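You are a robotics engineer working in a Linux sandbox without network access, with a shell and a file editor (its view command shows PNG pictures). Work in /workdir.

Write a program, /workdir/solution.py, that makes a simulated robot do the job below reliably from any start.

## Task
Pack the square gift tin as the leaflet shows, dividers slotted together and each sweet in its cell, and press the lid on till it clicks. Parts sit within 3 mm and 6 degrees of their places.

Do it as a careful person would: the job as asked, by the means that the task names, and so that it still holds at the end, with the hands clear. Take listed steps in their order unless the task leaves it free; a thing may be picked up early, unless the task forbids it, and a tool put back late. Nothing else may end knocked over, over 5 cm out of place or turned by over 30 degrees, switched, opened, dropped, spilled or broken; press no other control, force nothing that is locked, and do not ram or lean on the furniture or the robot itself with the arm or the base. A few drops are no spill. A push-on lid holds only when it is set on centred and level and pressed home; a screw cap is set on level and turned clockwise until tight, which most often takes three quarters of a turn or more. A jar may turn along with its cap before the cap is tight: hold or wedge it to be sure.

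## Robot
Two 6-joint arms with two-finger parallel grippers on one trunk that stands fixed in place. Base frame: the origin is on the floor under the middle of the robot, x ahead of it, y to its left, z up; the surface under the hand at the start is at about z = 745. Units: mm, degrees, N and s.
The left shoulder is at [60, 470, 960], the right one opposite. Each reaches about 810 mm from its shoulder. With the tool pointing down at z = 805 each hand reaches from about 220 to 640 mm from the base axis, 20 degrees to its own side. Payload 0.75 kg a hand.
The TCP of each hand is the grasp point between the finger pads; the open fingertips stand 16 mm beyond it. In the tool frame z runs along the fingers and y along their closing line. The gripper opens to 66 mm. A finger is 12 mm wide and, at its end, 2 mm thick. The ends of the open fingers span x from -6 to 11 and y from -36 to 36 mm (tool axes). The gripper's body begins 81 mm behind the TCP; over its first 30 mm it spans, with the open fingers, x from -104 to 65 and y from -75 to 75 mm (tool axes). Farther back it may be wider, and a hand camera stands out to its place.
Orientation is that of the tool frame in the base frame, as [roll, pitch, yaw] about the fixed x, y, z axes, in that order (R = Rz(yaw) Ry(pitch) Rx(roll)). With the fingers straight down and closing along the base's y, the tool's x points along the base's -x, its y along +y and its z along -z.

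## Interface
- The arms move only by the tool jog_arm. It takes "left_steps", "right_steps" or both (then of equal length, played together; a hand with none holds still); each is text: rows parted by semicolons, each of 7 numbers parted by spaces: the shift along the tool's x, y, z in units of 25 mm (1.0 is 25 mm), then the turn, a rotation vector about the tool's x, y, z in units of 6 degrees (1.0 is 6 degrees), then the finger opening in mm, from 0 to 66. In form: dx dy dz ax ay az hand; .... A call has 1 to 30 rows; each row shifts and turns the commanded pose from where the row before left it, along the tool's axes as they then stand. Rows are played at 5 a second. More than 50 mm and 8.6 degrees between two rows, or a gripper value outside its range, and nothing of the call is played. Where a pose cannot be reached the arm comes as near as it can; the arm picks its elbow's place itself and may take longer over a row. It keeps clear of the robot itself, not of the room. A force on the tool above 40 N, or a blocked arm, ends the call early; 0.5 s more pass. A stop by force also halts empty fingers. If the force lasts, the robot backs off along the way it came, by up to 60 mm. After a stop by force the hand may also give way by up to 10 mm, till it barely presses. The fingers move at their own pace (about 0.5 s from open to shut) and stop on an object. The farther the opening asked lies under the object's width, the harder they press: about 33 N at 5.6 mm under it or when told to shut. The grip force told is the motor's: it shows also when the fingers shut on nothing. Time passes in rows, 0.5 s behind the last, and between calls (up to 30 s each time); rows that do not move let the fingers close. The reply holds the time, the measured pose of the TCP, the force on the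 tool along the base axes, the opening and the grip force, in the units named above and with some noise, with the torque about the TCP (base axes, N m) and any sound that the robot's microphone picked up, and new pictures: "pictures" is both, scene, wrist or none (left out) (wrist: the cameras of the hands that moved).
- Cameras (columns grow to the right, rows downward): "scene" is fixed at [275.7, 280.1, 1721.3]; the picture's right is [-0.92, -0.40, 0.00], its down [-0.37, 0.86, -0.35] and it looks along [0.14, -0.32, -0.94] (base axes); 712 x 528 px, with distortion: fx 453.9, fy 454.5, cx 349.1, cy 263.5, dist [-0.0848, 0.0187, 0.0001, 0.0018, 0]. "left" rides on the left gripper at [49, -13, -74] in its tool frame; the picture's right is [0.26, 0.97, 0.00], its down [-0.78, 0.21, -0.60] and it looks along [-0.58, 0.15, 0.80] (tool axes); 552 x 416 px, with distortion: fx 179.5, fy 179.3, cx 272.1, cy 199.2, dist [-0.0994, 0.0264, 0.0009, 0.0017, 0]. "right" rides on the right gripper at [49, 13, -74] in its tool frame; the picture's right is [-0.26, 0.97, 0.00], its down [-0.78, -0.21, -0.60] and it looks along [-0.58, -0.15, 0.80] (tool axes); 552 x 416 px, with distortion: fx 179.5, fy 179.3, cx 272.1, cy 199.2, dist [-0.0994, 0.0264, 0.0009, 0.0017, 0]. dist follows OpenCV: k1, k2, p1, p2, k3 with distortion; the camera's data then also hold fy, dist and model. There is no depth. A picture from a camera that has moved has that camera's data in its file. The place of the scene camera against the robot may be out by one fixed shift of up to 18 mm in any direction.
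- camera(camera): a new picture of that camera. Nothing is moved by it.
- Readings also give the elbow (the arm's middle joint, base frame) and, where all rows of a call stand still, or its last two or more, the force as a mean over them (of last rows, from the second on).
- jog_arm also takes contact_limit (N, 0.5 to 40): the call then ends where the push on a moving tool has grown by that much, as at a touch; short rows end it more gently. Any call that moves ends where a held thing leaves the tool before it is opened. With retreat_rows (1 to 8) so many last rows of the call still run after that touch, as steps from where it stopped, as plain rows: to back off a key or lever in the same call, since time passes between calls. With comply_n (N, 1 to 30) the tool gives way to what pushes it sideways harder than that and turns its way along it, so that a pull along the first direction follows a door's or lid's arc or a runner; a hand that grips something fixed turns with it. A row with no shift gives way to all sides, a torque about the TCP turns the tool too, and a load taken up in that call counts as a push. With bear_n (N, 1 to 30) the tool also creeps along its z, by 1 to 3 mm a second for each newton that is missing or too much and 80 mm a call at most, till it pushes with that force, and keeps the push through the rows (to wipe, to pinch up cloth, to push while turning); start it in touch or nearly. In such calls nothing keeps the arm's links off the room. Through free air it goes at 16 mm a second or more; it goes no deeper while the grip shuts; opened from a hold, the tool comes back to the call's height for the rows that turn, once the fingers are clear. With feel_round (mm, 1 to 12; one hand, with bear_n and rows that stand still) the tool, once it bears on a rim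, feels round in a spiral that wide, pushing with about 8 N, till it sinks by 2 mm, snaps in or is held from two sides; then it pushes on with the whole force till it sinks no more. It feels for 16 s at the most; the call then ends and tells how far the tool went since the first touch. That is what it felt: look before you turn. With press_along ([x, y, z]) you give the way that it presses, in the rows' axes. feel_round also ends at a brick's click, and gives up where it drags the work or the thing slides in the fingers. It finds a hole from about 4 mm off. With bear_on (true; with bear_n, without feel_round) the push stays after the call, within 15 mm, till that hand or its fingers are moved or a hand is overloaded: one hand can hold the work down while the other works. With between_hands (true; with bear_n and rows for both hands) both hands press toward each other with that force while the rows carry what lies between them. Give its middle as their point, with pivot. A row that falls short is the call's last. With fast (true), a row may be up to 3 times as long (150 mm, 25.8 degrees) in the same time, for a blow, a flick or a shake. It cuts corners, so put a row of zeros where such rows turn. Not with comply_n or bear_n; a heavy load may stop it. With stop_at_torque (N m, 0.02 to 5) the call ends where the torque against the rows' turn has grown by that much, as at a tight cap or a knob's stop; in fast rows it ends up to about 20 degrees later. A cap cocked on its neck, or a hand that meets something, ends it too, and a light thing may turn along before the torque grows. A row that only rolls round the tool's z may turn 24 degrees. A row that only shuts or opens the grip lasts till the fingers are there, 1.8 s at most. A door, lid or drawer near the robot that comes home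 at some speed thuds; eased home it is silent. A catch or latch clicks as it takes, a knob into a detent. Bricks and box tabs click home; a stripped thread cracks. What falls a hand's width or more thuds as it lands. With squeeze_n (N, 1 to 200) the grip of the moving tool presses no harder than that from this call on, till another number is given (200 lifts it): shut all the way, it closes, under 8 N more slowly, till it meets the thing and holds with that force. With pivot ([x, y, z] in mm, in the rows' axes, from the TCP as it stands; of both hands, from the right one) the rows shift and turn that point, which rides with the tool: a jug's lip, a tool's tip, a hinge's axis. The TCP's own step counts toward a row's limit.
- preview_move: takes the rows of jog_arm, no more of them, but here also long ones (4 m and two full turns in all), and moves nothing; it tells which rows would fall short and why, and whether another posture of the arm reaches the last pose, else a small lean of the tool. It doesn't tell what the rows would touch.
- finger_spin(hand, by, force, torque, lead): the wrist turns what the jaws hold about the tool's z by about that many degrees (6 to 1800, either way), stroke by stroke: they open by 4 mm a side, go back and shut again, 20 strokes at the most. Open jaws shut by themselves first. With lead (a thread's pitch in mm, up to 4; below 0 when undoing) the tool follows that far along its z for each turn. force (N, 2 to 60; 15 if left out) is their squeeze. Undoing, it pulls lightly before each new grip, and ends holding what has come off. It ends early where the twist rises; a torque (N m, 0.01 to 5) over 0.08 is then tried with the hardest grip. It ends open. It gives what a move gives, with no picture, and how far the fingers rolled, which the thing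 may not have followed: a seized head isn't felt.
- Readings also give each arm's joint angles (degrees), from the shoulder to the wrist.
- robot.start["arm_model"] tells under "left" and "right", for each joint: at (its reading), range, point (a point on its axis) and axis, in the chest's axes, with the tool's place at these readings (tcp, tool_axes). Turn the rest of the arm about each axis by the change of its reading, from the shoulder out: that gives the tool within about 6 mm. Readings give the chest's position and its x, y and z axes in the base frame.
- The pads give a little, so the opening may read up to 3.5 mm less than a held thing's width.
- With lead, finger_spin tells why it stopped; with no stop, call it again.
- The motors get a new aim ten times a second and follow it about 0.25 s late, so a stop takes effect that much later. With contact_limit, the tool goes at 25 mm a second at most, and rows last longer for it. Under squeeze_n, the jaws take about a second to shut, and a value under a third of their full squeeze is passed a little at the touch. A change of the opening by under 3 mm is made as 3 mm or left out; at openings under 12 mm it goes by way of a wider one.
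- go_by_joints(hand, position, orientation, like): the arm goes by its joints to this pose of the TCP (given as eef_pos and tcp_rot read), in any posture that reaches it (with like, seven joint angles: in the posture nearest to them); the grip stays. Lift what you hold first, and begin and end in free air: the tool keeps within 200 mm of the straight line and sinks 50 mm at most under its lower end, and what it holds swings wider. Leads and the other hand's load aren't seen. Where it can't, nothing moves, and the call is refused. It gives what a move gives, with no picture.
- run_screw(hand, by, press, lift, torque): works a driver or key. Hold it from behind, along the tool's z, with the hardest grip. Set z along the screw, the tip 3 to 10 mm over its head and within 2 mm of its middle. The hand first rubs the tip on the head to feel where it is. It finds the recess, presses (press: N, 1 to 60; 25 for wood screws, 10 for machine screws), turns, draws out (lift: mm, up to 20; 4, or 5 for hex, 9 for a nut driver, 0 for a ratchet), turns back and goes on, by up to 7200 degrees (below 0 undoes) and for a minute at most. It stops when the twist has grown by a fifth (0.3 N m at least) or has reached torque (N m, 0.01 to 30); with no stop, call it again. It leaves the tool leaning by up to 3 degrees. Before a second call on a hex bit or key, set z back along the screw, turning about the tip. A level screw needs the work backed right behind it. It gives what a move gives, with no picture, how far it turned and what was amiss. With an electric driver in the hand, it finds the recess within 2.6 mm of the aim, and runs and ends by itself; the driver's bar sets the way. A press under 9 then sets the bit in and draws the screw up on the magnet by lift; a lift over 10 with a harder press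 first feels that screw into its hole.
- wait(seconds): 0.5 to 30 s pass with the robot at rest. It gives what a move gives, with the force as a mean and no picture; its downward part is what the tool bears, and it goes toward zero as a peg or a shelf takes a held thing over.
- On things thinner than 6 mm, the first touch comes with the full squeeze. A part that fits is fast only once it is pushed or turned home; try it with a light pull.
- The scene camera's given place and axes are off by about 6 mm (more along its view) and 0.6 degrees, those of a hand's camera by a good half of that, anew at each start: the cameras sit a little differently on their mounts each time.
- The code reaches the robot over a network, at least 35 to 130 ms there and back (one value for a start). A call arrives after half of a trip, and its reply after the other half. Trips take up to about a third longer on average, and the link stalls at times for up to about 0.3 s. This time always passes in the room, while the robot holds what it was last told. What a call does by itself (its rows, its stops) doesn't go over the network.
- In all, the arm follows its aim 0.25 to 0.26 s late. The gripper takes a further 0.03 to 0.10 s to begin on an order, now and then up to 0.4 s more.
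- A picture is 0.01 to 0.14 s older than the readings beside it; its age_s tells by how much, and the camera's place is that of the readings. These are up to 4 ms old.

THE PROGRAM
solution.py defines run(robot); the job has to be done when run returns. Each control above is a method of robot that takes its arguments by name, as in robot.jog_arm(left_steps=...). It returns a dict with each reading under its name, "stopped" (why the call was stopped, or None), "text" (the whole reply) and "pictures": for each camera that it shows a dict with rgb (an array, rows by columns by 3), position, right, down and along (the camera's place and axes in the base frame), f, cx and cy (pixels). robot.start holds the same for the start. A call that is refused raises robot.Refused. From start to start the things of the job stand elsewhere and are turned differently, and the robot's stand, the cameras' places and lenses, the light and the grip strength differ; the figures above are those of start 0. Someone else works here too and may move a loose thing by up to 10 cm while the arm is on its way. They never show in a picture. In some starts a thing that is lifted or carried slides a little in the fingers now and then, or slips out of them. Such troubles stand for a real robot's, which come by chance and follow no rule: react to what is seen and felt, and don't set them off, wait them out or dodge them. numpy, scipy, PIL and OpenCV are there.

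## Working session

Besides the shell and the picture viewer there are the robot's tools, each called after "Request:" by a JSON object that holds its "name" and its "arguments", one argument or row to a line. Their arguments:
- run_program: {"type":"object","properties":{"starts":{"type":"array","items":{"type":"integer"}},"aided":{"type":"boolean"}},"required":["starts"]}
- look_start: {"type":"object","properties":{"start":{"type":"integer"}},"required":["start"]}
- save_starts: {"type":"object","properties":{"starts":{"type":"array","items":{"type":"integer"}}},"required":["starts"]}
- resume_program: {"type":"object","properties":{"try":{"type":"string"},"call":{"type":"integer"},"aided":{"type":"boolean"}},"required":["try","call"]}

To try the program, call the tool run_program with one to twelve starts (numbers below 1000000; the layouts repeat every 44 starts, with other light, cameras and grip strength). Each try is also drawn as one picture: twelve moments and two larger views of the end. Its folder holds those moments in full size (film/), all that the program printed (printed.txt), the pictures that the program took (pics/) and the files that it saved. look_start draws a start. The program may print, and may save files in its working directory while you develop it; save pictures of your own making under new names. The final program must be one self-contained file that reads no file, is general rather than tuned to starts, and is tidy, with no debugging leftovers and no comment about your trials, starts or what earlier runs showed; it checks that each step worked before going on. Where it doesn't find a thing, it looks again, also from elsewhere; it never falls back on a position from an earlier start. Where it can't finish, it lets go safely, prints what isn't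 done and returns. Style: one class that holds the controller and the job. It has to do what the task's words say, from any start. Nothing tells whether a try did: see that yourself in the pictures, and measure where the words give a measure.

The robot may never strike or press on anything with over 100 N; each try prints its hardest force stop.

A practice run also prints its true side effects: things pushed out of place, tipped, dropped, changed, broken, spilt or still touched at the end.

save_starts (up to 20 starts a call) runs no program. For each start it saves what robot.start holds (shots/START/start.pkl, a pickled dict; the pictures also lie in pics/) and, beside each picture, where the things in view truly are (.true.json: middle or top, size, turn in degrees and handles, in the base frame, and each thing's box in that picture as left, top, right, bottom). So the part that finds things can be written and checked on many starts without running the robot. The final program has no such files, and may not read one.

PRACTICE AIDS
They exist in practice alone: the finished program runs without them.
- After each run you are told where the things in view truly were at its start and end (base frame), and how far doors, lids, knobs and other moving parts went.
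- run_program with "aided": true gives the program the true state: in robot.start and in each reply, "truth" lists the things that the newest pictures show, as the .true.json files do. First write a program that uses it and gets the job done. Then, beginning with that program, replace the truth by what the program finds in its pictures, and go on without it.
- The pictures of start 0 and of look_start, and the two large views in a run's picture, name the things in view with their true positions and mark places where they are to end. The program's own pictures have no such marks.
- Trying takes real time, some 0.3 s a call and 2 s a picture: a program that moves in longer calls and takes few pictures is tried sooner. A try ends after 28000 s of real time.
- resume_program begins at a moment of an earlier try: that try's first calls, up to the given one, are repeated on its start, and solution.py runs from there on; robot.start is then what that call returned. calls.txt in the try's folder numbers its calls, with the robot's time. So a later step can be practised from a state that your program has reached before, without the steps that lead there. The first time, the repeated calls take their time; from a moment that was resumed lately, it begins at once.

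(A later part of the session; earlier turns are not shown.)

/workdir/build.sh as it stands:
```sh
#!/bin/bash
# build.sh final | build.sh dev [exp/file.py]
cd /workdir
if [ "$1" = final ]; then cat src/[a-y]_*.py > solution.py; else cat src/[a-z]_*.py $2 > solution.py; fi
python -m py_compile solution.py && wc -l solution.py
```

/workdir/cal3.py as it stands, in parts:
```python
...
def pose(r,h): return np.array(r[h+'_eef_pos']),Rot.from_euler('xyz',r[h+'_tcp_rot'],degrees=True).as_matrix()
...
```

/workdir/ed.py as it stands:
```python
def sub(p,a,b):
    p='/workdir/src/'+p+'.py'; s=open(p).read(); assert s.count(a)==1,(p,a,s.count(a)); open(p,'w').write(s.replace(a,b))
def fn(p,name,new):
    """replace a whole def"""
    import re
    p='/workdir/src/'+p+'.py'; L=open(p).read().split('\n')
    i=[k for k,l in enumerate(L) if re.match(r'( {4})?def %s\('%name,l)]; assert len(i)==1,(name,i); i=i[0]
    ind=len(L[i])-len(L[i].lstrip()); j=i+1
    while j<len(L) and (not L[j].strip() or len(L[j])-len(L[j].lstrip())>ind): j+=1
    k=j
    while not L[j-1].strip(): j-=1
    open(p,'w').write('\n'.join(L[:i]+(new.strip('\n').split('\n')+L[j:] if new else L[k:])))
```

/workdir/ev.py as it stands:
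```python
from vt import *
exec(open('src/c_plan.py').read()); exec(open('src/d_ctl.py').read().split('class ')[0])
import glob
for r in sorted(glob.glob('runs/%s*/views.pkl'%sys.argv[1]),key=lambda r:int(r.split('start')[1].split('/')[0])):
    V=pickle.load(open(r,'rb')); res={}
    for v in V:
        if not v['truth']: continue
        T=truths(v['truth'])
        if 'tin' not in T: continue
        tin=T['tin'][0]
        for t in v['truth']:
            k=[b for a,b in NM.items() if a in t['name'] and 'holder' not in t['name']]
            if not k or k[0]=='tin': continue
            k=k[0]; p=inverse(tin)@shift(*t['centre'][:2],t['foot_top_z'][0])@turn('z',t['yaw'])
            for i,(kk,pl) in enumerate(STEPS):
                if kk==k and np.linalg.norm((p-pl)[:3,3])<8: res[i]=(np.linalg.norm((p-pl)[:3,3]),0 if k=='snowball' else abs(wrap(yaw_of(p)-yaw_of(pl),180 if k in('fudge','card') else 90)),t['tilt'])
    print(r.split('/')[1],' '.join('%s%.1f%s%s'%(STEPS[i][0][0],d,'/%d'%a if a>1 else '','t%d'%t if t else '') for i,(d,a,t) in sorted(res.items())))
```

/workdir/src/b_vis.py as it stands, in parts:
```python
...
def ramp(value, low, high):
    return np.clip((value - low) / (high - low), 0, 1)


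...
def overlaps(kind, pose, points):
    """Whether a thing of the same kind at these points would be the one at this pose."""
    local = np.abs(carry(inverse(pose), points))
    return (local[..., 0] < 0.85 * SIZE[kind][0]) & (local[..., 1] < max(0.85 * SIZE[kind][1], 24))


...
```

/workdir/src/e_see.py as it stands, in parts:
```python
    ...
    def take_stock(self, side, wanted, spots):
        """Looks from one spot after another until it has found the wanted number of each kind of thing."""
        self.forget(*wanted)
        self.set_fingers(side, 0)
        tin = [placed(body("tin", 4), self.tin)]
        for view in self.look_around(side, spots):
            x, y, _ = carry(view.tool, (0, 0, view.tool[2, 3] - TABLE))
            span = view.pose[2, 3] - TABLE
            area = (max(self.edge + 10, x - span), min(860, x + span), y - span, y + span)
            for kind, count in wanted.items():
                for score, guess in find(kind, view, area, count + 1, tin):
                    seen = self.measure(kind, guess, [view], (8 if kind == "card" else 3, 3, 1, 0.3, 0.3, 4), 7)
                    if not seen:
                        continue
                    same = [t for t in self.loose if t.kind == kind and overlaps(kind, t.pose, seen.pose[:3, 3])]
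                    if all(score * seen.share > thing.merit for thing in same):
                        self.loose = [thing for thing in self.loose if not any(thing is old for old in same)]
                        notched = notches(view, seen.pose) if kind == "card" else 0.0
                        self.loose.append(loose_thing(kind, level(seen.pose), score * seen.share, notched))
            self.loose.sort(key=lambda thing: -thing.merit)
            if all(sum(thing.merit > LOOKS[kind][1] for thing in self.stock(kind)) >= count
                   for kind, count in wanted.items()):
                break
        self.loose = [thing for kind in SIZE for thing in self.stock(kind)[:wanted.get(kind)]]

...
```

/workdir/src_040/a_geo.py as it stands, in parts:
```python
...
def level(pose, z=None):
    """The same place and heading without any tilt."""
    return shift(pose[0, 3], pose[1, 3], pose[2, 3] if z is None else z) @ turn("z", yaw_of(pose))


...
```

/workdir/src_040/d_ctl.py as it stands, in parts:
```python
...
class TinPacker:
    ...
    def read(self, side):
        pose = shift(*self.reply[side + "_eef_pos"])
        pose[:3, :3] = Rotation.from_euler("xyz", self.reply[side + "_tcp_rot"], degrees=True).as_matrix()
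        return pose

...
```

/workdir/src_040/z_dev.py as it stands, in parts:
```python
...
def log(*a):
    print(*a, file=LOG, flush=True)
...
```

View /workdir/v/a.png

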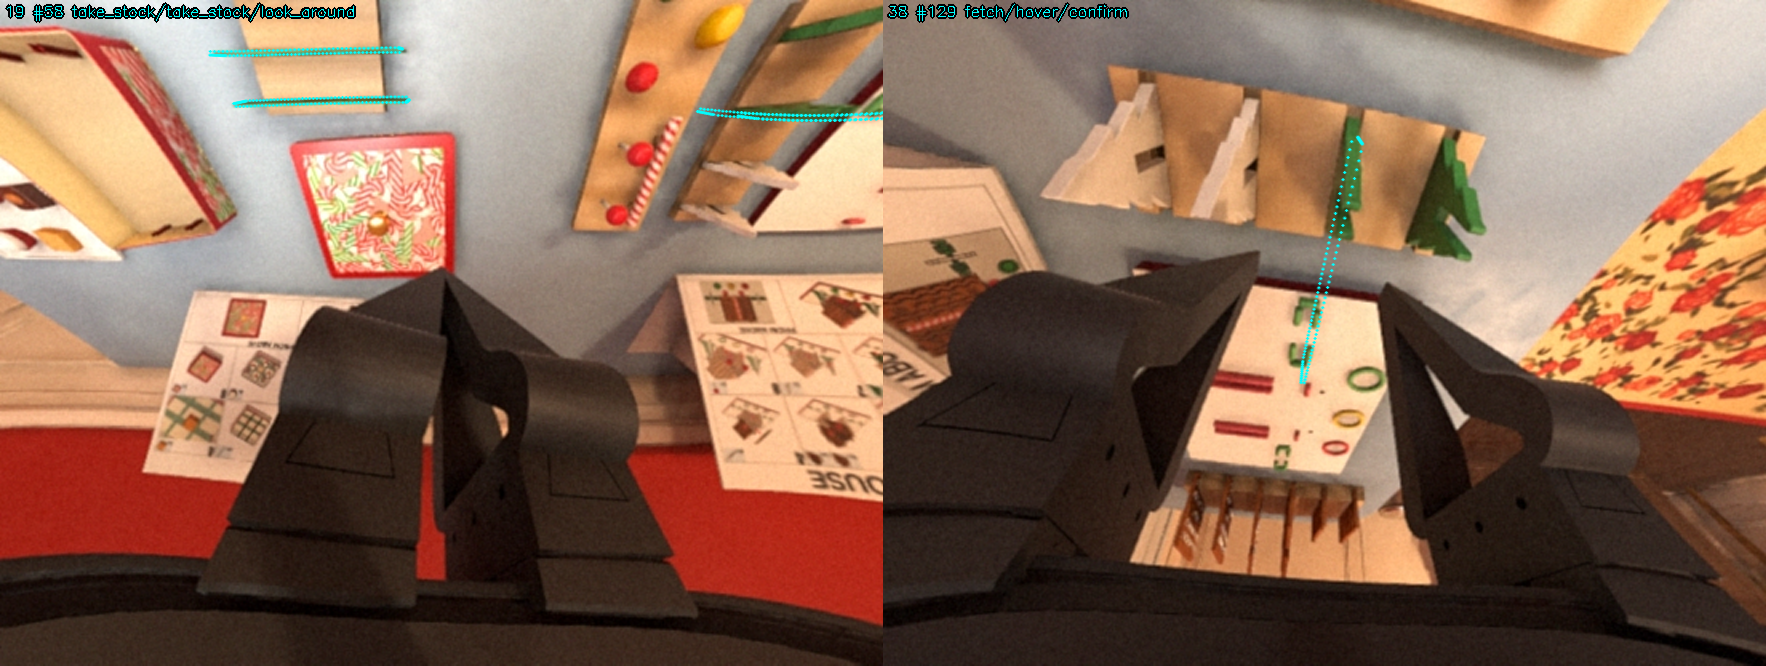

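```bash
cd /workdir && python - <<'E'
import glob,re,ast,math,numpy as np,collections
N=collections.defaultdict(list); looks=collections.Counter()
least={'card':.35,'lid':.4,'fudge':.55,'blondie':.5,'snowball':.25}; more=collections.Counter(); tot=collections.Counter()
for f in sorted(glob.glob('/workdir/runs/0[234]*/log.txt')):
    run=f.split('/')[3]
    if run<'028': continue
    fits=[]
    for l in open(f).read().split('\n'):
        m=re.match(r'\s+fit (\w+) \[(\d+)\] at \[(.*?)\].* n (\d+) ([\d.]+)$',l)
        if m: fits.append((m[1],np.array(m[3].split(),float),int(m[4]),int(m[2])))
        if l.startswith('  stock'):
            S=ast.literal_eval(l.strip()[6:]); low=set(); vs=[]
            for k,p,_,merit in S:
                c=[t for t in fits if t[0]==k and math.dist(t[1][:2],p)<0.9]
                if c:
                    N[k].append(c[-1][2]); vs.append(c[-1][3])
                    if merit>least[k]>=merit*min(1,c[-1][2]/50): low.add(k)
            for k in {t[0] for t in S}: tot[k]+=1; more[k]+=k in low
            if any(t[0]=='card' for t in S): looks[max(vs)-min(t[3] for t in fits if t[0]=='card')+1]+=1
            fits=[]
for k,n in N.items(): print(k,len(n),np.percentile(n,[0,1,5,10,50]),'needs another look',more[k],'of',tot[k])
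print(looks)
E
```

```text
blondie 188 [33.   45.61 54.35 60.   77.  ] needs another look 2 of 94
fudge 405 [26.   39.12 56.   60.   74.  ] needs another look 5 of 106
lid 93 [149.  153.6 186.8 206.2 267. ] needs another look 0 of 93
card 361 [25. 28. 42. 51. 72.] needs another look 10 of 91
snowball 352 [12. 16. 22. 25. 42.] needs another look 71 of 89
Counter({3: 42, 2: 30, 4: 9, 7: 3, 1: 2, 5: 2, 62: 1, 6: 1, 8: 1})
```

```bash
cd /workdir && cat > /tmp/p5.py <<'E'
from ed import *
sub('e_see','''                    same = [t for t in self.loose if t.kind == kind and overlaps(kind, t.pose, seen.pose[:3, 3])]
                    if all(score * seen.share > thing.merit for thing in same):''','''                    merit = score * seen.share
                    if kind == "card":      # a short stretch of green may be anything
                        merit *= ramp(seen.count, 20, 45)
                    same = [t for t in self.loose if t.kind == kind and overlaps(kind, t.pose, seen.pose[:3, 3])]
                    if merit > max((thing.merit for thing in same), default=0.05):''')
sub('e_see','level(seen.pose), score * seen.share, notched))','level(seen.pose), merit, notched))')
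E
PYTHONPATH=.:$PYTHONPATH python /tmp/p5.py; ./build.sh dev
```

```text
1819 solution.py
```

Request:
{"name": "run_program", "arguments": {
  "starts": [128,216,191,194,195,196,202,211,177,182,187,210],
  "aided": true
}}

```text
start 128: the program ran to its end; ended at 1336 s after 701 calls; force stops 0; side effects: none; picture: runs/042_start128/film.png
truly, at the start (base frame, mm): square gift tin middle [488.0, -90.0, 772.0], turned -174.0 degrees; card divider middle [412.0, 195.0, 767.0], turned -93.0 degrees; card divider middle [452.0, 192.0, 767.0], turned -93.0 degrees; card divider middle [492.0, 190.0, 767.0], turned -93.0 degrees; card divider middle [532.0, 188.0, 767.0], turned -93.0 degrees; pecan fudge square middle [487.0, -264.0, 762.0], turned -99.0 degrees; pecan fudge square middle [549.0, -357.0, 762.0], turned -92.0 degrees; pecan fudge square middle [615.0, -267.0, 762.0], turned -85.0 degrees; pecan fudge square middle [612.0, -387.0, 762.0], turned -99.0 degrees; snowball cookie middle [486.0, -324.0, 765.0], turned -92.0 degrees; snowball cookie middle [550.0, -293.0, 765.0], turned -85.0 degrees; snowball cookie middle [614.0, -327.0, 765.0], turned -99.0 degrees; snowball cookie middle [677.0, -361.0, 765.0], turned -92.0 degrees; blondie square middle [484.0, -384.0, 758.0], turned -85.0 degrees; blondie square middle [678.0, -297.0, 758.0], turned -99.0 degrees; square tin lid middle [667.0, 230.0, 767.0], turned -90.0 degrees
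truly, at the end (base frame, mm): square gift tin middle [415.0, -11.0, 772.0], turned 180.0 degrees; square tin lid middle [415.0, -11.0, 808.0], turned -90.0 degrees; green gumdrop middle [462.0, 506.0, 770.0], turned -90.0 degrees; red gumdrop middle [522.0, 506.0, 770.0], turned -90.0 degrees; yellow gumdrop middle [492.0, 554.0, 770.0], turned -90.0 degrees; lollipop middle [582.0, 512.0, 781.0], turned -90.0 degrees; candy board middle [562.0, 530.0, 754.0], turned -90.0 degrees; green tree cookie middle [502.0, 650.0, 788.0], turned -90.0 degrees; oblong serving dish middle [582.0, -326.0, 750.0], turned -92.0 degrees; lollipop middle [647.0, 512.0, 781.0], turned -90.0 degrees; divider holder middle [471.0, 192.0, 753.0], turned -93.0 degrees; peppermint stick middle [614.0, 555.0, 768.0], turned -90.0 degrees; green tree cookie middle [552.0, 650.0, 788.0], turned -90.0 degrees; white tree cookie middle [602.0, 650.0, 796.0], turned -90.0 degrees; short slotted holder middle [577.0, 650.0, 753.0], turned -90.0 degrees; white tree cookie middle [652.0, 650.0, 796.0], turned -90.0 degrees
The tin is packed and its lid has clicked.
calls 701 sim 1336 real 1252

start 216: the program ran to its end; ended at 1458 s after 786 calls; force stops 0; side effects: none; picture: runs/042_start216/film.png
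truly, at the start (base frame, mm): square gift tin middle [488.0, -91.0, 772.0], turned -174.0 degrees; card divider middle [412.0, 194.0, 767.0], turned -93.0 degrees; card divider middle [452.0, 192.0, 767.0], turned -93.0 degrees; card divider middle [492.0, 190.0, 767.0], turned -93.0 degrees; card divider middle [532.0, 188.0, 767.0], turned -93.0 degrees; pecan fudge square middle [487.0, -264.0, 762.0], turned -99.0 degrees; pecan fudge square middle [549.0, -357.0, 762.0], turned -92.0 degrees; pecan fudge square middle [615.0, -267.0, 762.0], turned -85.0 degrees; pecan fudge square middle [612.0, -387.0, 762.0], turned -99.0 degrees; snowball cookie middle [485.0, -324.0, 765.0], turned -92.0 degrees; snowball cookie middle [550.0, -294.0, 765.0], turned -85.0 degrees; snowball cookie middle [613.0, -327.0, 765.0], turned -99.0 degrees; snowball cookie middle [676.0, -361.0, 765.0], turned -92.0 degrees; blondie square middle [484.0, -384.0, 758.0], turned -85.0 degrees; blondie square middle [678.0, -297.0, 758.0], turned -99.0 degrees; square tin lid middle [667.0, 230.0, 767.0], turned -90.0 degrees
truly, at the end (base frame, mm): square gift tin middle [410.0, -16.0, 772.0], turned -179.0 degrees; square tin lid middle [410.0, -16.0, 808.0], turned -89.0 degrees; green gumdrop middle [462.0, 506.0, 770.0], turned -90.0 degrees; red gumdrop middle [522.0, 506.0, 770.0], turned -90.0 degrees; yellow gumdrop middle [492.0, 554.0, 770.0], turned -90.0 degrees; lollipop middle [582.0, 512.0, 781.0], turned -90.0 degrees; candy board middle [562.0, 530.0, 754.0], turned -90.0 degrees; green tree cookie middle [502.0, 650.0, 788.0], turned -90.0 degrees; oblong serving dish middle [581.0, -326.0, 750.0], turned -92.0 degrees; lollipop middle [647.0, 512.0,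 781.0], turned -90.0 degrees; divider holder middle [471.0, 191.0, 753.0], turned -94.0 degrees; peppermint stick middle [614.0, 555.0, 768.0], turned -90.0 degrees; green tree cookie middle [552.0, 650.0, 788.0], turned -90.0 degrees; white tree cookie middle [602.0, 650.0, 796.0], turned -90.0 degrees; short slotted holder middle [577.0, 650.0, 753.0], turned -90.0 degrees; white tree cookie middle [652.0, 650.0, 796.0], turned -90.0 degrees
The tin is packed and its lid has clicked.
calls 786 sim 1458 real 1377

start 191: the program ran to its end; ended at 1221 s after 673 calls; force stops 0; side effects: none; picture: runs/042_start191/film.png
truly, at the start (base frame, mm): 
truly, at the end (base frame, mm): square gift tin middle [326.0, 6.0, 772.0], turned -180.0 degrees; square tin lid middle [326.0, 6.0, 808.0], turned -180.0 degrees; green gumdrop middle [362.0, 556.0, 770.0], turned -90.0 degrees; lollipop middle [482.0, 562.0, 781.0], turned -90.0 degrees; red gumdrop middle [422.0, 556.0, 770.0], turned -90.0 degrees; yellow gumdrop middle [392.0, 604.0, 770.0], turned -90.0 degrees; divider holder middle [347.0, 271.0, 753.0], turned -97.0 degrees; lollipop middle [547.0, 562.0, 781.0], turned -90.0 degrees; candy board middle [462.0, 580.0, 754.0], turned -90.0 degrees; oblong serving dish middle [422.0, -230.0, 750.0], turned -92.0 degrees; peppermint stick middle [514.0, 605.0, 768.0], turned -90.0 degrees; green tree cookie middle [402.0, 700.0, 788.0], turned -90.0 degrees; green tree cookie middle [452.0, 700.0, 788.0], turned -90.0 degrees; white tree cookie middle [502.0, 700.0, 796.0], turned -90.0 degrees; short slotted holder middle [477.0, 700.0, 753.0], turned -90.0 degrees; white tree cookie middle [552.0, 700.0, 796.0], turned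 -90.0 degrees
The tin is packed and its lid has clicked.
calls 673 sim 1220 real 1230

start 194: the program ran to its end; ended at 1387 s after 742 calls; force stops 0; side effects: none; picture: runs/042_start194/film.png
truly, at the start (base frame, mm): 
truly, at the end (base frame, mm): square gift tin middle [380.0, 15.0, 772.0], turned 1.0 degrees; square tin lid middle [380.0, 15.0, 808.0], turned -89.0 degrees; green gumdrop middle [412.0, 556.0, 770.0], turned -90.0 degrees; divider holder middle [395.0, 298.0, 753.0], turned -78.0 degrees; red gumdrop middle [472.0, 556.0, 770.0], turned -90.0 degrees; lollipop middle [532.0, 562.0, 781.0], turned -90.0 degrees; yellow gumdrop middle [442.0, 604.0, 770.0], turned -90.0 degrees; candy board middle [512.0, 580.0, 754.0], turned -90.0 degrees; lollipop middle [597.0, 562.0, 781.0], turned -90.0 degrees; oblong serving dish middle [536.0, -270.0, 750.0], turned -88.0 degrees; peppermint stick middle [564.0, 605.0, 768.0], turned -90.0 degrees; green tree cookie middle [452.0, 700.0, 788.0], turned -90.0 degrees; green tree cookie middle [502.0, 700.0, 788.0], turned -90.0 degrees; white tree cookie middle [552.0, 700.0, 796.0], turned -90.0 degrees; short slotted holder middle [527.0, 700.0, 753.0], turned -90.0 degrees; white tree cookie middle [602.0, 700.0, 796.0], turned -90.0 degrees
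The tin is packed and its lid has clicked.
calls 742 sim 1387 real 1325

start 195: the program ran to its end; ended at 1277 s after 707 calls; force stops 0; side effects: none; picture: runs/042_start195/film.png
truly, at the start (base frame, mm): 
truly, at the end (base frame, mm): square gift tin middle [322.0, 66.0, 772.0], turned -90.0 degrees; square tin lid middle [322.0, 66.0, 808.0], turned -90.0 degrees; divider holder middle [359.0, 413.0, 753.0], turned -74.0 degrees; green gumdrop middle [362.0, 656.0, 770.0], turned -90.0 degrees; lollipop middle [482.0, 662.0, 781.0], turned -90.0 degrees; red gumdrop middle [422.0, 656.0, 770.0], turned -90.0 degrees; lollipop middle [547.0, 662.0, 781.0], turned -90.0 degrees; yellow gumdrop middle [392.0, 704.0, 770.0], turned -90.0 degrees; candy board middle [462.0, 680.0, 754.0], turned -90.0 degrees; oblong serving dish middle [444.0, -165.0, 750.0], turned -88.0 degrees; peppermint stick middle [514.0, 705.0, 768.0], turned -90.0 degrees; green tree cookie middle [402.0, 800.0, 788.0], turned -90.0 degrees; green tree cookie middle [452.0, 800.0, 788.0], turned -90.0 degrees
The tin is packed and its lid has clicked.
calls 707 sim 1277 real 1240

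start 196: the program ran to its end; ended at 1275 s after 702 calls; force stops 0; side effects: none; picture: runs/042_start196/film.png
truly, at the start (base frame, mm): 
truly, at the end (base frame, mm): square gift tin middle [345.0, 2.0, 772.0], turned 179.0 degrees; square tin lid middle [345.0, 2.0, 808.0], turned 179.0 degrees; green gumdrop middle [362.0, 556.0, 770.0], turned -90.0 degrees; lollipop middle [482.0, 562.0, 781.0], turned -90.0 degrees; red gumdrop middle [422.0, 556.0, 770.0], turned -90.0 degrees; divider holder middle [360.0, 314.0, 753.0], turned -91.0 degrees; yellow gumdrop middle [392.0, 604.0, 770.0], turned -90.0 degrees; oblong serving dish middle [454.0, -289.0, 750.0], turned -88.0 degrees; lollipop middle [547.0, 562.0, 781.0], turned -90.0 degrees; candy board middle [462.0, 580.0, 754.0], turned -90.0 degrees; peppermint stick middle [514.0, 605.0, 768.0], turned -90.0 degrees; green tree cookie middle [402.0, 700.0, 788.0], turned -90.0 degrees; green tree cookie middle [452.0, 700.0, 788.0], turned -90.0 degrees; white tree cookie middle [502.0, 700.0, 796.0], turned -90.0 degrees; short slotted holder middle [477.0, 700.0, 753.0], turned -90.0 degrees; white tree cookie middle [552.0, 700.0, 796.0], turned -90.0 degrees
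The tin is packed and its lid has clicked.
calls 702 sim 1276 real 1247

start 202: the program ran to its end; ended at 1299 s after 712 calls; force stops 0; side effects: none; picture: runs/042_start202/film.png
truly, at the start (base frame, mm): 
truly, at the end (base frame, mm): square gift tin middle [355.0, -9.0, 772.0], turned -89.0 degrees; square tin lid middle [355.0, -9.0, 808.0], turned -89.0 degrees; green gumdrop middle [362.0, 506.0, 770.0], turned -90.0 degrees; lollipop middle [482.0, 512.0, 781.0], turned -90.0 degrees; red gumdrop middle [422.0, 506.0, 770.0], turned -90.0 degrees; yellow gumdrop middle [392.0, 554.0, 770.0], turned -90.0 degrees; lollipop middle [547.0, 512.0, 781.0], turned -90.0 degrees; candy board middle [462.0, 530.0, 754.0], turned -90.0 degrees; oblong serving dish middle [483.0, -333.0, 750.0], turned -100.0 degrees; peppermint stick middle [514.0, 555.0, 768.0], turned -90.0 degrees; green tree cookie middle [402.0, 650.0, 788.0], turned -90.0 degrees; green tree cookie middle [452.0, 650.0, 788.0], turned -90.0 degrees; white tree cookie middle [502.0, 650.0, 796.0], turned -90.0 degrees; divider holder middle [343.0, 193.0, 753.0], turned -97.0 degrees; short slotted holder middle [477.0, 650.0, 753.0], turned -90.0 degrees; white tree cookie middle [552.0, 650.0, 796.0], turned -90.0 degrees
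The tin is packed and its lid has clicked.
calls 712 sim 1299 real 1284

start 211: the program ran to its end; ended at 1379 s after 753 calls; force stops 0; side effects: none; picture: runs/042_start211/film.png
truly, at the start (base frame, mm): 
truly, at the end (base frame, mm): square gift tin middle [382.0, 19.0, 772.0], turned -179.0 degrees; square tin lid middle [382.0, 19.0, 808.0], turned -89.0 degrees; green gumdrop middle [412.0, 556.0, 770.0], turned -90.0 degrees; divider holder middle [402.0, 289.0, 753.0], turned -110.0 degrees; red gumdrop middle [472.0, 556.0, 770.0], turned -90.0 degrees; lollipop middle [532.0, 562.0, 781.0], turned -90.0 degrees; yellow gumdrop middle [442.0, 604.0, 770.0], turned -90.0 degrees; oblong serving dish middle [500.0, -286.0, 750.0], turned -78.0 degrees; candy board middle [512.0, 580.0, 754.0], turned -90.0 degrees; lollipop middle [597.0, 562.0, 781.0], turned -90.0 degrees; peppermint stick middle [564.0, 605.0, 768.0], turned -90.0 degrees; green tree cookie middle [452.0, 700.0, 788.0], turned -90.0 degrees; green tree cookie middle [502.0, 700.0, 788.0], turned -90.0 degrees; white tree cookie middle [552.0, 700.0, 796.0], turned -90.0 degrees; short slotted holder middle [527.0, 700.0, 753.0], turned -90.0 degrees; white tree cookie middle [602.0, 700.0, 796.0], turned -90.0 degrees
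The tin is packed and its lid has clicked.
calls 753 sim 1378 real 1325

start 177: the program ran to its end; ended at 1502 s after 805 calls; force stops 0; side effects: none; picture: runs/042_start177/film.png
truly, at the start (base frame, mm): 
truly, at the end (base frame, mm): square gift tin middle [334.0, 0.0, 772.0], turned -89.0 degrees; square tin lid middle [334.0, 0.0, 808.0], turned -89.0 degrees; green gumdrop middle [362.0, 506.0, 770.0], turned -90.0 degrees; lollipop middle [482.0, 512.0, 781.0], turned -90.0 degrees; red gumdrop middle [422.0, 506.0, 770.0], turned -90.0 degrees; yellow gumdrop middle [392.0, 554.0, 770.0], turned -90.0 degrees; lollipop middle [547.0, 512.0, 781.0], turned -90.0 degrees; candy board middle [462.0, 530.0, 754.0], turned -90.0 degrees; oblong serving dish middle [451.0, -314.0, 750.0], turned -68.0 degrees; peppermint stick middle [514.0, 555.0, 768.0], turned -90.0 degrees; green tree cookie middle [402.0, 650.0, 788.0], turned -90.0 degrees; divider holder middle [349.0, 214.0, 753.0], turned -94.0 degrees; green tree cookie middle [452.0, 650.0, 788.0], turned -90.0 degrees; white tree cookie middle [502.0, 650.0, 796.0], turned -90.0 degrees; short slotted holder middle [477.0, 650.0, 753.0], turned -90.0 degrees; white tree cookie middle [552.0, 650.0, 796.0], turned -90.0 degrees
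#420 Trying again: the left arm's move ended early (stopped in row 6 (left hand): the held thing left the tool; the commanded pose is now the measured one).
The tin is packed and its lid has clicked.
calls 805 sim 1502 real 1523

start 182: the program ran to its end; ended at 1427 s after 770 calls; force stops 0; side effects: none; picture: runs/042_start182/film.png
truly, at the start (base frame, mm): 
truly, at the end (base frame, mm): square gift tin middle [384.0, 25.0, 772.0], turned 1.0 degrees; square tin lid middle [384.0, 25.0, 808.0], turned -89.0 degrees; divider holder middle [420.0, 324.0, 753.0], turned -96.0 degrees; green gumdrop middle [412.0, 606.0, 770.0], turned -90.0 degrees; red gumdrop middle [472.0, 606.0, 770.0], turned -90.0 degrees; lollipop middle [532.0, 612.0, 781.0], turned -90.0 degrees; yellow gumdrop middle [442.0, 654.0, 770.0], turned -90.0 degrees; oblong serving dish middle [516.0, -231.0, 750.0], turned -92.0 degrees; candy board middle [512.0, 630.0, 754.0], turned -90.0 degrees; lollipop middle [597.0, 612.0, 781.0], turned -90.0 degrees; peppermint stick middle [564.0, 655.0, 768.0], turned -90.0 degrees; green tree cookie middle [452.0, 750.0, 788.0], turned -90.0 degrees; green tree cookie middle [502.0, 750.0, 788.0], turned -90.0 degrees; white tree cookie middle [552.0, 750.0, 796.0], turned -90.0 degrees; short slotted holder middle [527.0, 750.0, 753.0], turned -90.0 degrees
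The tin is packed and its lid has clicked.
calls 770 sim 1426 real 1364

start 187: the program ran to its end; ended at 1303 s after 711 calls; force stops 0; side effects: none; picture: runs/042_start187/film.png
truly, at the start (base frame, mm): 
truly, at the end (base frame, mm): square gift tin middle [377.0, 6.0, 772.0], turned -90.0 degrees; square tin lid middle [377.0, 6.0, 808.0], turned -90.0 degrees; green gumdrop middle [412.0, 556.0, 770.0], turned -90.0 degrees; red gumdrop middle [472.0, 556.0, 770.0], turned -90.0 degrees; lollipop middle [532.0, 562.0, 781.0], turned -90.0 degrees; divider holder middle [384.0, 272.0, 753.0], turned -89.0 degrees; yellow gumdrop middle [442.0, 604.0, 770.0], turned -90.0 degrees; candy board middle [512.0, 580.0, 754.0], turned -90.0 degrees; lollipop middle [597.0, 562.0, 781.0], turned -90.0 degrees; oblong serving dish middle [521.0, -267.0, 750.0], turned -84.0 degrees; peppermint stick middle [564.0, 605.0, 768.0], turned -90.0 degrees; green tree cookie middle [452.0, 700.0, 788.0], turned -90.0 degrees; green tree cookie middle [502.0, 700.0, 788.0], turned -90.0 degrees; white tree cookie middle [552.0, 700.0, 796.0], turned -90.0 degrees; short slotted holder middle [527.0, 700.0, 753.0], turned -90.0 degrees; white tree cookie middle [602.0, 700.0, 796.0], turned -90.0 degrees
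The tin is packed and its lid has clicked.
calls 711 sim 1303 real 1236

start 210: the program ran to its end; ended at 1362 s after 743 calls; force stops 0; side effects: none; picture: runs/042_start210/film.png
truly, at the start (base frame, mm): square gift tin middle [464.0, -58.0, 772.0], turned -72.0 degrees; card divider middle [382.0, 205.0, 767.0], turned -95.0 degrees; card divider middle [422.0, 201.0, 767.0], turned -95.0 degrees; card divider middle [462.0, 198.0, 767.0], turned -95.0 degrees; card divider middle [502.0, 195.0, 767.0], turned -95.0 degrees; pecan fudge square middle [410.0, -290.0, 762.0], turned -86.0 degrees; pecan fudge square middle [490.0, -368.0, 762.0], turned -79.0 degrees; pecan fudge square middle [535.0, -265.0, 762.0], turned -72.0 degrees; pecan fudge square middle [559.0, -383.0, 762.0], turned -86.0 degrees; snowball cookie middle [421.0, -349.0, 765.0], turned -79.0 degrees; snowball cookie middle [478.0, -305.0, 765.0], turned -72.0 degrees; snowball cookie middle [547.0, -324.0, 765.0], turned -86.0 degrees; snowball cookie middle [616.0, -343.0, 765.0], turned -79.0 degrees; blondie square middle [433.0, -408.0, 758.0], turned -72.0 degrees; blondie square middle [603.0, -280.0, 758.0], turned -86.0 degrees; square tin lid middle [710.0, 326.0, 767.0], turned -147.0 degrees
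truly, at the end (base frame, mm): square gift tin middle [410.0, 0.0, 772.0], turned -92.0 degrees; square tin lid middle [410.0, 0.0, 808.0], turned 178.0 degrees; green gumdrop middle [462.0, 506.0, 770.0], turned -90.0 degrees; red gumdrop middle [522.0, 506.0, 770.0], turned -90.0 degrees; yellow gumdrop middle [492.0, 554.0, 770.0], turned -90.0 degrees; lollipop middle [582.0, 512.0, 781.0], turned -90.0 degrees; oblong serving dish middle [516.0, -330.0, 750.0], turned -79.0 degrees; candy board middle [562.0, 530.0, 754.0], turned -90.0 degrees; divider holder middle [442.0, 200.0, 753.0], turned -96.0 degrees; green tree cookie middle [502.0, 650.0, 788.0], turned -90.0 degrees; lollipop middle [647.0, 512.0, 781.0], turned -90.0 degrees; peppermint stick middle [614.0, 555.0, 768.0], turned -90.0 degrees; green tree cookie middle [552.0, 650.0, 788.0], turned -90.0 degrees; white tree cookie middle [602.0, 650.0, 796.0], turned -90.0 degrees; short slotted holder middle [577.0, 650.0, 753.0], turned -90.0 degrees; white tree cookie middle [652.0, 650.0, 796.0], turned -90.0 degrees
The tin is packed and its lid has clicked.
calls 743 sim 1362 real 1337
```

```bash
cd /workdir; python ev.py 042 2>&1 | tail -30; grep -h "stock.*card" runs/042_*/log.txt | cut -c1-250; grep -n -B10 -A6 "TROUBLE" runs/042_start177/log.txt | cut -c1-200; grep -c PICK runs/042_*/log.txt; grep "PICK\|OFFSET [fs]" runs/042_start177/log.txt | cut -c1-150 | head -40
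```

```text
042_start128 c1.0 c1.0 c1.0t177 c0.0t176 b0.0 b0.0 f1.0 f1.0 f0.0 f0.0 s1.0 s1.0 s1.4 s1.0 l2.7
042_start177 c0.5 c0.5 c0.5/2t180 c0.5t180 b0.0 b1.0 f2.3 f0.1 f1.0/3 f0.9 s1.0 s1.4 s1.0 s0.0 l1.5
042_start182 c1.5 c0.5 c0.5t180 c1.1t179 b2.2 b1.0 f1.3/1 f0.1 f2.0 f0.1/3 s0.0 s1.0 s1.0 s0.0 l1.5
042_start187 c1.4 c1.0 c1.0t180 c1.4t180 b1.0 b1.0 f0.0 f0.0 f0.0 f1.4 s0.0 s1.4 s1.0 s1.0 l2.5
042_start191 c1.0 c1.0 c0.0/2t180 c1.0t180 b0.0 b1.0 f0.0 f1.0 f0.0 f1.4 s0.0 s0.0 s1.0 s1.4 l1.5
042_start194 c0.5 c1.5 c1.1t179 c0.5t176 b0.0/2 b1.0 f1.0 f1.0 f0.1 f0.1 s1.0 s1.0 s0.0 s1.0 l1.5
042_start195 c1.4 c0.0 c1.0t180 c1.0t180 b1.0 b1.0 f1.0 f1.0 f1.0 f2.0 s0.0 s1.4 s1.4 s0.0 l1.5
042_start196 c0.5 c0.5 c0.5t179 c0.5t179 b0.0 b2.0 f1.1 f1.0 f1.3 f1.5 s1.0 s0.0 s0.0 s1.0 l1.5
042_start202 c0.5 c1.5 c1.1t180 c1.1t180 b1.0 b1.0 f1.3 f1.0 f0.1/1 f1.3 s1.0 s0.0 s1.4 s1.0 l1.8
042_start210 c1.0 c0.1 c1.4t177 c1.0t180 b1.0 b0.0 f2.1 f0.9 f1.0 f1.0 s1.4 s0.9 s2.1 s0.1 l1.8
042_start211 c0.5 c0.5 c0.5/1t180 c0.5/1t180 b0.0 b0.0 f1.3 f1.3 f0.9 f1.0/1 s1.0 s1.0 s1.0 s0.0 l1.5
042_start216 c0.5 c0.5 c0.5/1t179 c1.1/1t179 b1.0 b1.0 f0.9 f1.0 f1.0 f2.2/1 s1.0 s1.0 s1.4 s0.0 l1.5
  stock [('lid', [671.0, 228.0], 0, 0.81), ('card', [454.0, 190.0], 87, 0.69), ('card', [414.0, 192.0], 87, 0.56), ('card', [534.0, 187.0], 87, 0.52), ('card', [494.0, 182.0], 87, 0.45)]
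  stock [('lid', [552.0, 259.0], -1, 0.78), ('card', [369.0, 215.0], 87, 0.89), ('card', [329.0, 218.0], 87, 0.73), ('card', [291.0, 220.0], 85, 0.67), ('card', [409.0, 211.0], 87, 0.66)]
  stock [('lid', [681.0, 348.0], 17, 0.68), ('card', [437.0, 323.0], 84, 0.91), ('card', [477.0, 319.0], 85, 0.89), ('card', [397.0, 327.0], 84, 0.87), ('card', [357.0, 331.0], 84, 0.86)]
  stock [('lid', [599.0, 314.0], 87, 0.95), ('card', [361.0, 274.0], 92, 0.74), ('card', [440.0, 275.0], 92, 0.71), ('card', [321.0, 272.0], 92, 0.63), ('card', [401.0, 273.0], 92, 0.56)]
  stock [('lid', [708.0, 293.0], 4, 0.58), ('card', [292.0, 277.0], 83, 0.8), ('card', [332.0, 269.0], 83, 0.55), ('card', [411.0, 262.0], 83, 0.43), ('card', [370.0, 266.0], 84, 0.36)]
  stock [('lid', [618.0, 313.0], 9, 0.92), ('card', [415.0, 302.0], 102, 0.67), ('card', [453.0, 311.0], 102, 0.67), ('card', [337.0, 284.0], 103, 0.61), ('card', [375.0, 293.0], 103, 0.6)]
  stock [('lid', [695.0, 457.0], 50, 0.77), ('card', [415.0, 425.0], 105, 0.82), ('card', [377.0, 414.0], 105, 0.77), ('card', [339.0, 406.0], 105, 0.73), ('card', [300.0, 396.0], 105, 0.61)]
  stock [('lid', [631.0, 351.0], 1, 0.83), ('card', [387.0, 310.0], 87, 0.91), ('card', [426.0, 305.0], 88, 0.82), ('card', [347.0, 311.0], 87, 0.7), ('card', [307.0, 313.0], 88, 0.58)]
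  stock [('lid', [553.0, 271.0], 1, 0.74), ('card', [358.0, 191.0], 84, 0.85), ('card', [281.0, 201.0], 82, 0.8), ('card', [319.0, 196.0], 84, 0.67), ('card', [399.0, 187.0], 83, 0.6)]
  stock [('lid', [702.0, 335.0], 33, 0.77), ('card', [374.0, 209.0], 86, 0.77), ('card', [453.0, 203.0], 86, 0.69), ('card', [493.0, 198.0], 85, 0.58), ('card', [414.0, 206.0], 86, 0.36)]
  stock [('lid', [621.0, 297.0], 3, 0.94), ('card', [354.0, 310.0], 71, 0.73), ('card', [467.0, 271.0], 71, 0.6), ('card', [429.0, 285.0], 70, 0.59), ('card', [393.0, 297.0], 70, 0.43)]
  stock [('lid', [670.0, 227.0], 0, 0.6), ('card', [413.0, 192.0], 87, 0.61), ('card', [453.0, 190.0], 87, 0.59), ('card', [495.0, 189.0], 87, 0.46), ('card', [534.0, 186.0], 87, 0.37)]
634-    fit tin [132] at [333.9   2.1 745.1] 90.7 d [-0.1 -0.1  0.1 -0.   0.1 -0.1] n 139 1.00
635-    fit fudge [132] at [394.7  63.8 811. ] -89.5 d [-0.6  0.3 -3.7  0.5 -0.7 -0.2] n 63 0.97
636-    fit fudge [132] at [394.9  63.7 810.6] 0.5 d [ 0.6  0.4 -4.1 -0.  -0.  -0.2] n 39 0.60
637-   follow fudge in tin [ 60.84 -61.58  66.  ] [  6.45  -0.41 179.73] tip [ 0.67 -0.2  15.83]
638-      #418 move l [392.4  62.3 802.7] miss [-0.5  1.4  0.7] trim [-0.27  0.08 -0.17 -0.14 -0.2  -0.24] F [-0.8, 0.5, 0.0] gap 28.6
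639-    fit tin [133] at [333.4   2.5 745.1] 90.8 d [ 0.3  0.5  0.1 -0.   0.1  0.1] n 128 1.00
640-    fit fudge [133] at [393.7  64.4 787.7] -88.9 d [ 0.   0.  -0.   0.1 -0.2  0.2] n 62 0.95
641-    fit fudge [133] at [393.9  64.2 787.3] 1.3 d [ 0.2 -0.2 -0.4  0.  -0.   0.4] n 38 0.58
642-   follow fudge in tin [ 61.   -61.18  42.62] [   5.97    0.01 -179.67] tip [ 0.68 -0.19 15.84]
643-   #420 jog_arm {'stopped in row 6 (left hand)': 'the held thing left the tool; the commanded pose is now the measured one'} stopped in row 6 (left hand): the held thing left the tool; the command
644:TROUBLE the left arm's move ended early (stopped in row 6 (left hand): the held thing left the tool; the commanded pose is now the measured one)
645-      #422 fingers l (15.1,) {} 15.0 0.1
646-      #423 move l [392.3  62.5 815. ] miss [ 0.1 -0.7 -3.6] trim [-0.27  0.01 -0.12 -0.13 -0.21 -0.26] F [1.9, -2.6, -0.7] gap 15.0
647-      #424 move l [392.5  61.8 845. ] miss [-0.8  0.9 -2.7] trim [-0.27 -0.02 -0.14 -0.11 -0.21 -0.29] F [-0.7, 1.6, -0.8] gap 15.0
648-      #426 move l [ 360.  430. 1000.] miss [ 2.8 -1.9  2.4] trim [-0.24 -0.03 -0.08 -0.11 -0.19 -0.29] F [1.1, -0.6, 0.5] gap 15.0
649-SNAP 426 ('fudge', array([ 60., -60.,   4.])) t 855
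650-      #427 fingers r (48,) {} 48.3 0.0
runs/042_start128/log.txt:18
runs/042_start177/log.txt:19
runs/042_start182/log.txt:18
runs/042_start187/log.txt:17
runs/042_start191/log.txt:17
runs/042_start194/log.txt:19
runs/042_start195/log.txt:18
runs/042_start196/log.txt:17
runs/042_start202/log.txt:17
runs/042_start210/log.txt:18
runs/042_start211/log.txt:19
runs/042_start216/log.txt:19
  PICK right tin [533. -23.] [533. -23.] cost 2.2 lean 4 roll 0 0 yaw 94 turn 0 notch 0.00
  PICK left card [290. 220.] [  0. -30.] cost 2.3 lean 4 roll 0 0 yaw -94 turn 0 notch 0.76
  PICK left card [330. 218.] [ 0. 30.] cost 1.2 lean 0 roll 0 0 yaw -94 turn 0 notch 0.49
  PICK left card [370. 215.] [30.  0.] cost 1.1 lean 0 roll 0 0 yaw -94 turn 0 notch 0.07
  PICK left card [410. 211.] [-30.   0.] cost 2.3 lean 4 roll 0 0 yaw -94 turn 0 notch 0.01
  PICK right blondie [ 529. -246.] [0. 0.] cost 2.2 lean 0 roll 0 0 yaw 16 turn 0 notch 0.00
  PICK right blondie [ 386. -404.] [0. 0.] cost 1.3 lean 4 roll 0 0 yaw 29 turn 0 notch 0.00
  PICK right fudge [ 504. -355.] [ 0. 60.] cost 12.1 lean 0 roll 0 0 yaw -74 turn 0 notch 0.00
  OFFSET fudge [ 60. -60.   4.] [-60.44 119.39  -0.04   0.04   0.04   0.14]
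  PICK left fudge [274.   2.] [ 60. -60.] cost 4.6 lean 0 roll 0 6 yaw 1 turn -0 notch 0.00
  PICK left fudge [392.  65.] [ 60. -60.] cost 10.2 lean 0 roll 6 6 yaw -83 turn -0 notch 0.00
  OFFSET fudge [ 60. -60.   4.] [-0.73 -0.01 -0.18 -0.24 -0.03 -1.76]
  PICK right fudge [ 459. -244.] [60. 60.] cost 5.0 lean 0 roll 0 6 yaw 29 turn 0 notch 0.00
  OFFSET fudge [60. 60.  4.] [-1.25 -0.44 -0.2   0.02 -0.07 -0.38]
  PICK right fudge [ 434. -354.] [-60. -60.] cost 4.6 lean 0 roll 0 -6 yaw -68 turn -180 notch 0.00
  OFFSET fudge [-60. -60.   4.] [-0.93  0.49  0.09 -0.14  0.1  -1.03]
  PICK right fudge [ 341. -292.] [-60.  60.] cost 4.2 lean 0 roll 0 -6 yaw 15 turn 0 notch 0.00
  OFFSET fudge [-60.  60.   4.] [-0.2  -0.91 -0.03 -0.02  0.2  -0.18]
  OFFSET fudge [ 60. -60.   4.] [-0.32 -0.06 -0.4  -0.3  -0.02 -2.1 ]
  OFFSET fudge [60. 60.  4.] [-0.95 -0.19 -0.12 -0.06  0.03 -0.26]
  OFFSET fudge [-60. -60.   4.] [-1.24  0.32 -0.   -0.46  0.34 -0.11]
  OFFSET fudge [-60.  60.   4.] [-0.07 -0.66 -0.04 -0.11  0.19  0.08]
  PICK right snowball [ 554. -305.] [60.  0.] cost 3.7 lean 8 roll 0 0 yaw 15 turn -15 notch 0.00
  OFFSET snowball [60.  0.  4.] [ 0.39 -0.26  0.28 -0.04  0.01  0.06]
  PICK right snowball [ 482. -299.] [  0. -60.] cost 2.7 lean 4 roll 0 0 yaw 15 turn -105 notch 0.00
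  OFFSET snowball [  0. -60.   4.] [-1.15 -1.34 -0.16  0.05  0.02 -0.01]
  PICK left snowball [395.   2.] [  0. -60.] cost 3.7 lean 4 roll -3 0 yaw 1 turn -105 notch 0.00
  OFFSET snowball [  0. -60.   4.] [ 0.05  0.76 -0.01  0.   -0.01  0.08]
  PICK right snowball [ 410. -293.] [ 0. 60.] cost 1.0 lean 0 roll 0 0 yaw 30 turn -120 notch 0.00
  OFFSET snowball [ 0. 60.  4.] [-1.   -0.97  0.07  0.02  0.02 -0.08]
  PICK right snowball [ 363. -348.] [-60.   0.] cost 0.8 lean 0 roll 0 0 yaw 15 turn -15 notch 0.00
  OFFSET snowball [-60.   0.   4.] [ 0.23  0.43  0.08 -0.01  0.03  0.03]
  OFFSET fudge [ 60. -60.   4.] [-0.36 -0.01 -0.26 -0.34 -0.05 -2.17]
  OFFSET fudge [60. 60.  4.] [-1.06 -0.19  0.04 -0.13 -0.03 -0.14]
  OFFSET fudge [-60. -60.   4.] [-1.23  0.35 -0.02 -0.42  0.24 -0.11]
  OFFSET fudge [-60.  60.   4.] [-0.07 -0.68  0.01 -0.13  0.2   0.06]
  OFFSET snowball [60.  0.  4.] [ 0.87  0.11  0.02  0.03  0.08 -0.  ]
  OFFSET snowball [  0. -60.   4.] [-0.26  0.85 -0.13 -0.04  0.04 -0.  ]
  OFFSET snowball [ 0. 60.  4.] [-0.62 -0.66 -0.15 -0.11 -0.01 -0.  ]
  OFFSET snowball [-60.   0.   4.] [-0.31  0.8   0.05 -0.04 -0.01  0.  ]
```

```bash
cd /workdir && ./build.sh final && cp solution.py final_043.py && cp -r src src_043
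awk 'length>120{print FILENAME": "FNR": "length}' solution.py; grep -n "truth\|pickle\|open(\|/workdir\|TODO\|print(" solution.py; python -m pyflakes solution.py 2>&1 | head; grep -c "^class " solution.py
python - <<'E'
import ast,re
s=open('/workdir/solution.py').read(); t=ast.parse(s)
names=[n.name for n in ast.walk(t) if isinstance(n,ast.FunctionDef)]
for n in t.body:
    if isinstance(n,ast.Assign): names+=[x.id for a in n.targets for x in ast.walk(a) if isinstance(x,ast.Name)]
    if isinstance(n,(ast.Import,ast.ImportFrom)): names+=[a.asname or a.name for a in n.names]
print('unused:',[n for n in set(names) if len(re.findall(r'\b%s\b'%n,s))<2])
E
grep -n "#" solution.py | cut -c1-170
```

```text
1741 solution.py
1530:        print(f"Trying again: {trouble}.")
1731:            print("The tin is packed and its lid has clicked.")
1733:            print(f"Not done: {', '.join(kind for kind, _ in self.to_do())} ({trouble}).")
1737:            print(f"The hands are not clear ({trouble}).")
python3.13: No module named pyflakes
1
unused: ['__init__']
25:CLEAR = TABLE + 100.0                                       # fingertips this high pass over everything
27:# The arm: shoulder to elbow, elbow to wrist, wrist to TCP.
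30:REACH, NEAREST = 596.0, 245.0                               # shoulder to wrist at most; least x of the TCP
31:TIP = np.array([3.8, 0.0, 15.7])                            # middle of the fingertips, tool frame
32:SHOWN_GAP = 30.0                                            # opening at which a camera measures its fingers
34:# The things.
41:FOOT = {"tin": 0.0, "lid": 0.0, "card": 8.0, "blondie": 4.0, "fudge": 4.0, "snowball": 4.0}   # on rack or tray
43:PECAN = (9.0, 6.0, 22.0)                                    # half length, half width, height
44:CASE_RINGS = (15.3, 15.9), (16.6, 15.9), (12.2, 0.0)        # radius and height: lip inside, outside, foot
48:# ---------------------------------------------------------------------------------- geometry
208:# ------------------------------------------------------------------------------------ vision
256:# Each kind of edge: the colour mix that rises outward across it, the colour that must end there,
257:# and the rise that counts as a clear edge.
379:    if kind == "crust":                     # bright light bleaches a blondie's top
499:# What each thing looks like from above: the height to look at, the score that is worth a closer look,
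500:# and zones (feature, weight, from, to) given as distances outside its footprint.
626:# ---------------------------------------------------------------------------------- planning
628:# How each thing is held: height of the hold over its foot, how far the fingertips reach beyond the
629:# hold, its width there, how much wider the fingers come down, and the squeeze (soft food dents from 7 N on).
636:LET_GO = 4.0                        # by so much the fingers open in a cell
907:# ----------------------------------------------------------------------------------- the job
909:# The leaflet's steps: what goes in, and its places in the tin.
918:LIMITS = 2.0, 2.2, 2.5              # how far off its place a thing may be at its first check, and at later ones
920:# Spots (x, y, distance) from which each hand looks over its half of the table.
950:    # ------------------------------------------------------------------------------ the arms
1062:    # --------------------------------------------------------------------- finding the things
1214:                    if kind == "card":      # a short stretch of green may be anything
1296:    # ------------------------------------------------------------------------------- handling
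1329:        if kind != "card":                  # too little of a divider shows from so close
1337:        arm.hold = inverse(way.grip)        # the fingers centre and straighten what they shut on
1383:            self.lift(way.side)             # the working hand is in the way
1421:            self.arms[side].hold = self.arms[side].hold @ shift(-error[0])      # the walls centre it
1523:    # -------------------------------------------------------------------------------- the job
1614:            if kind in ("card", "fudge") and not thing.inspected:       # slots and pecans show only from close by
1695:            if seen and not (kind == "blondie" and self.stock(kind)):       # not one that lies on a loose one
```

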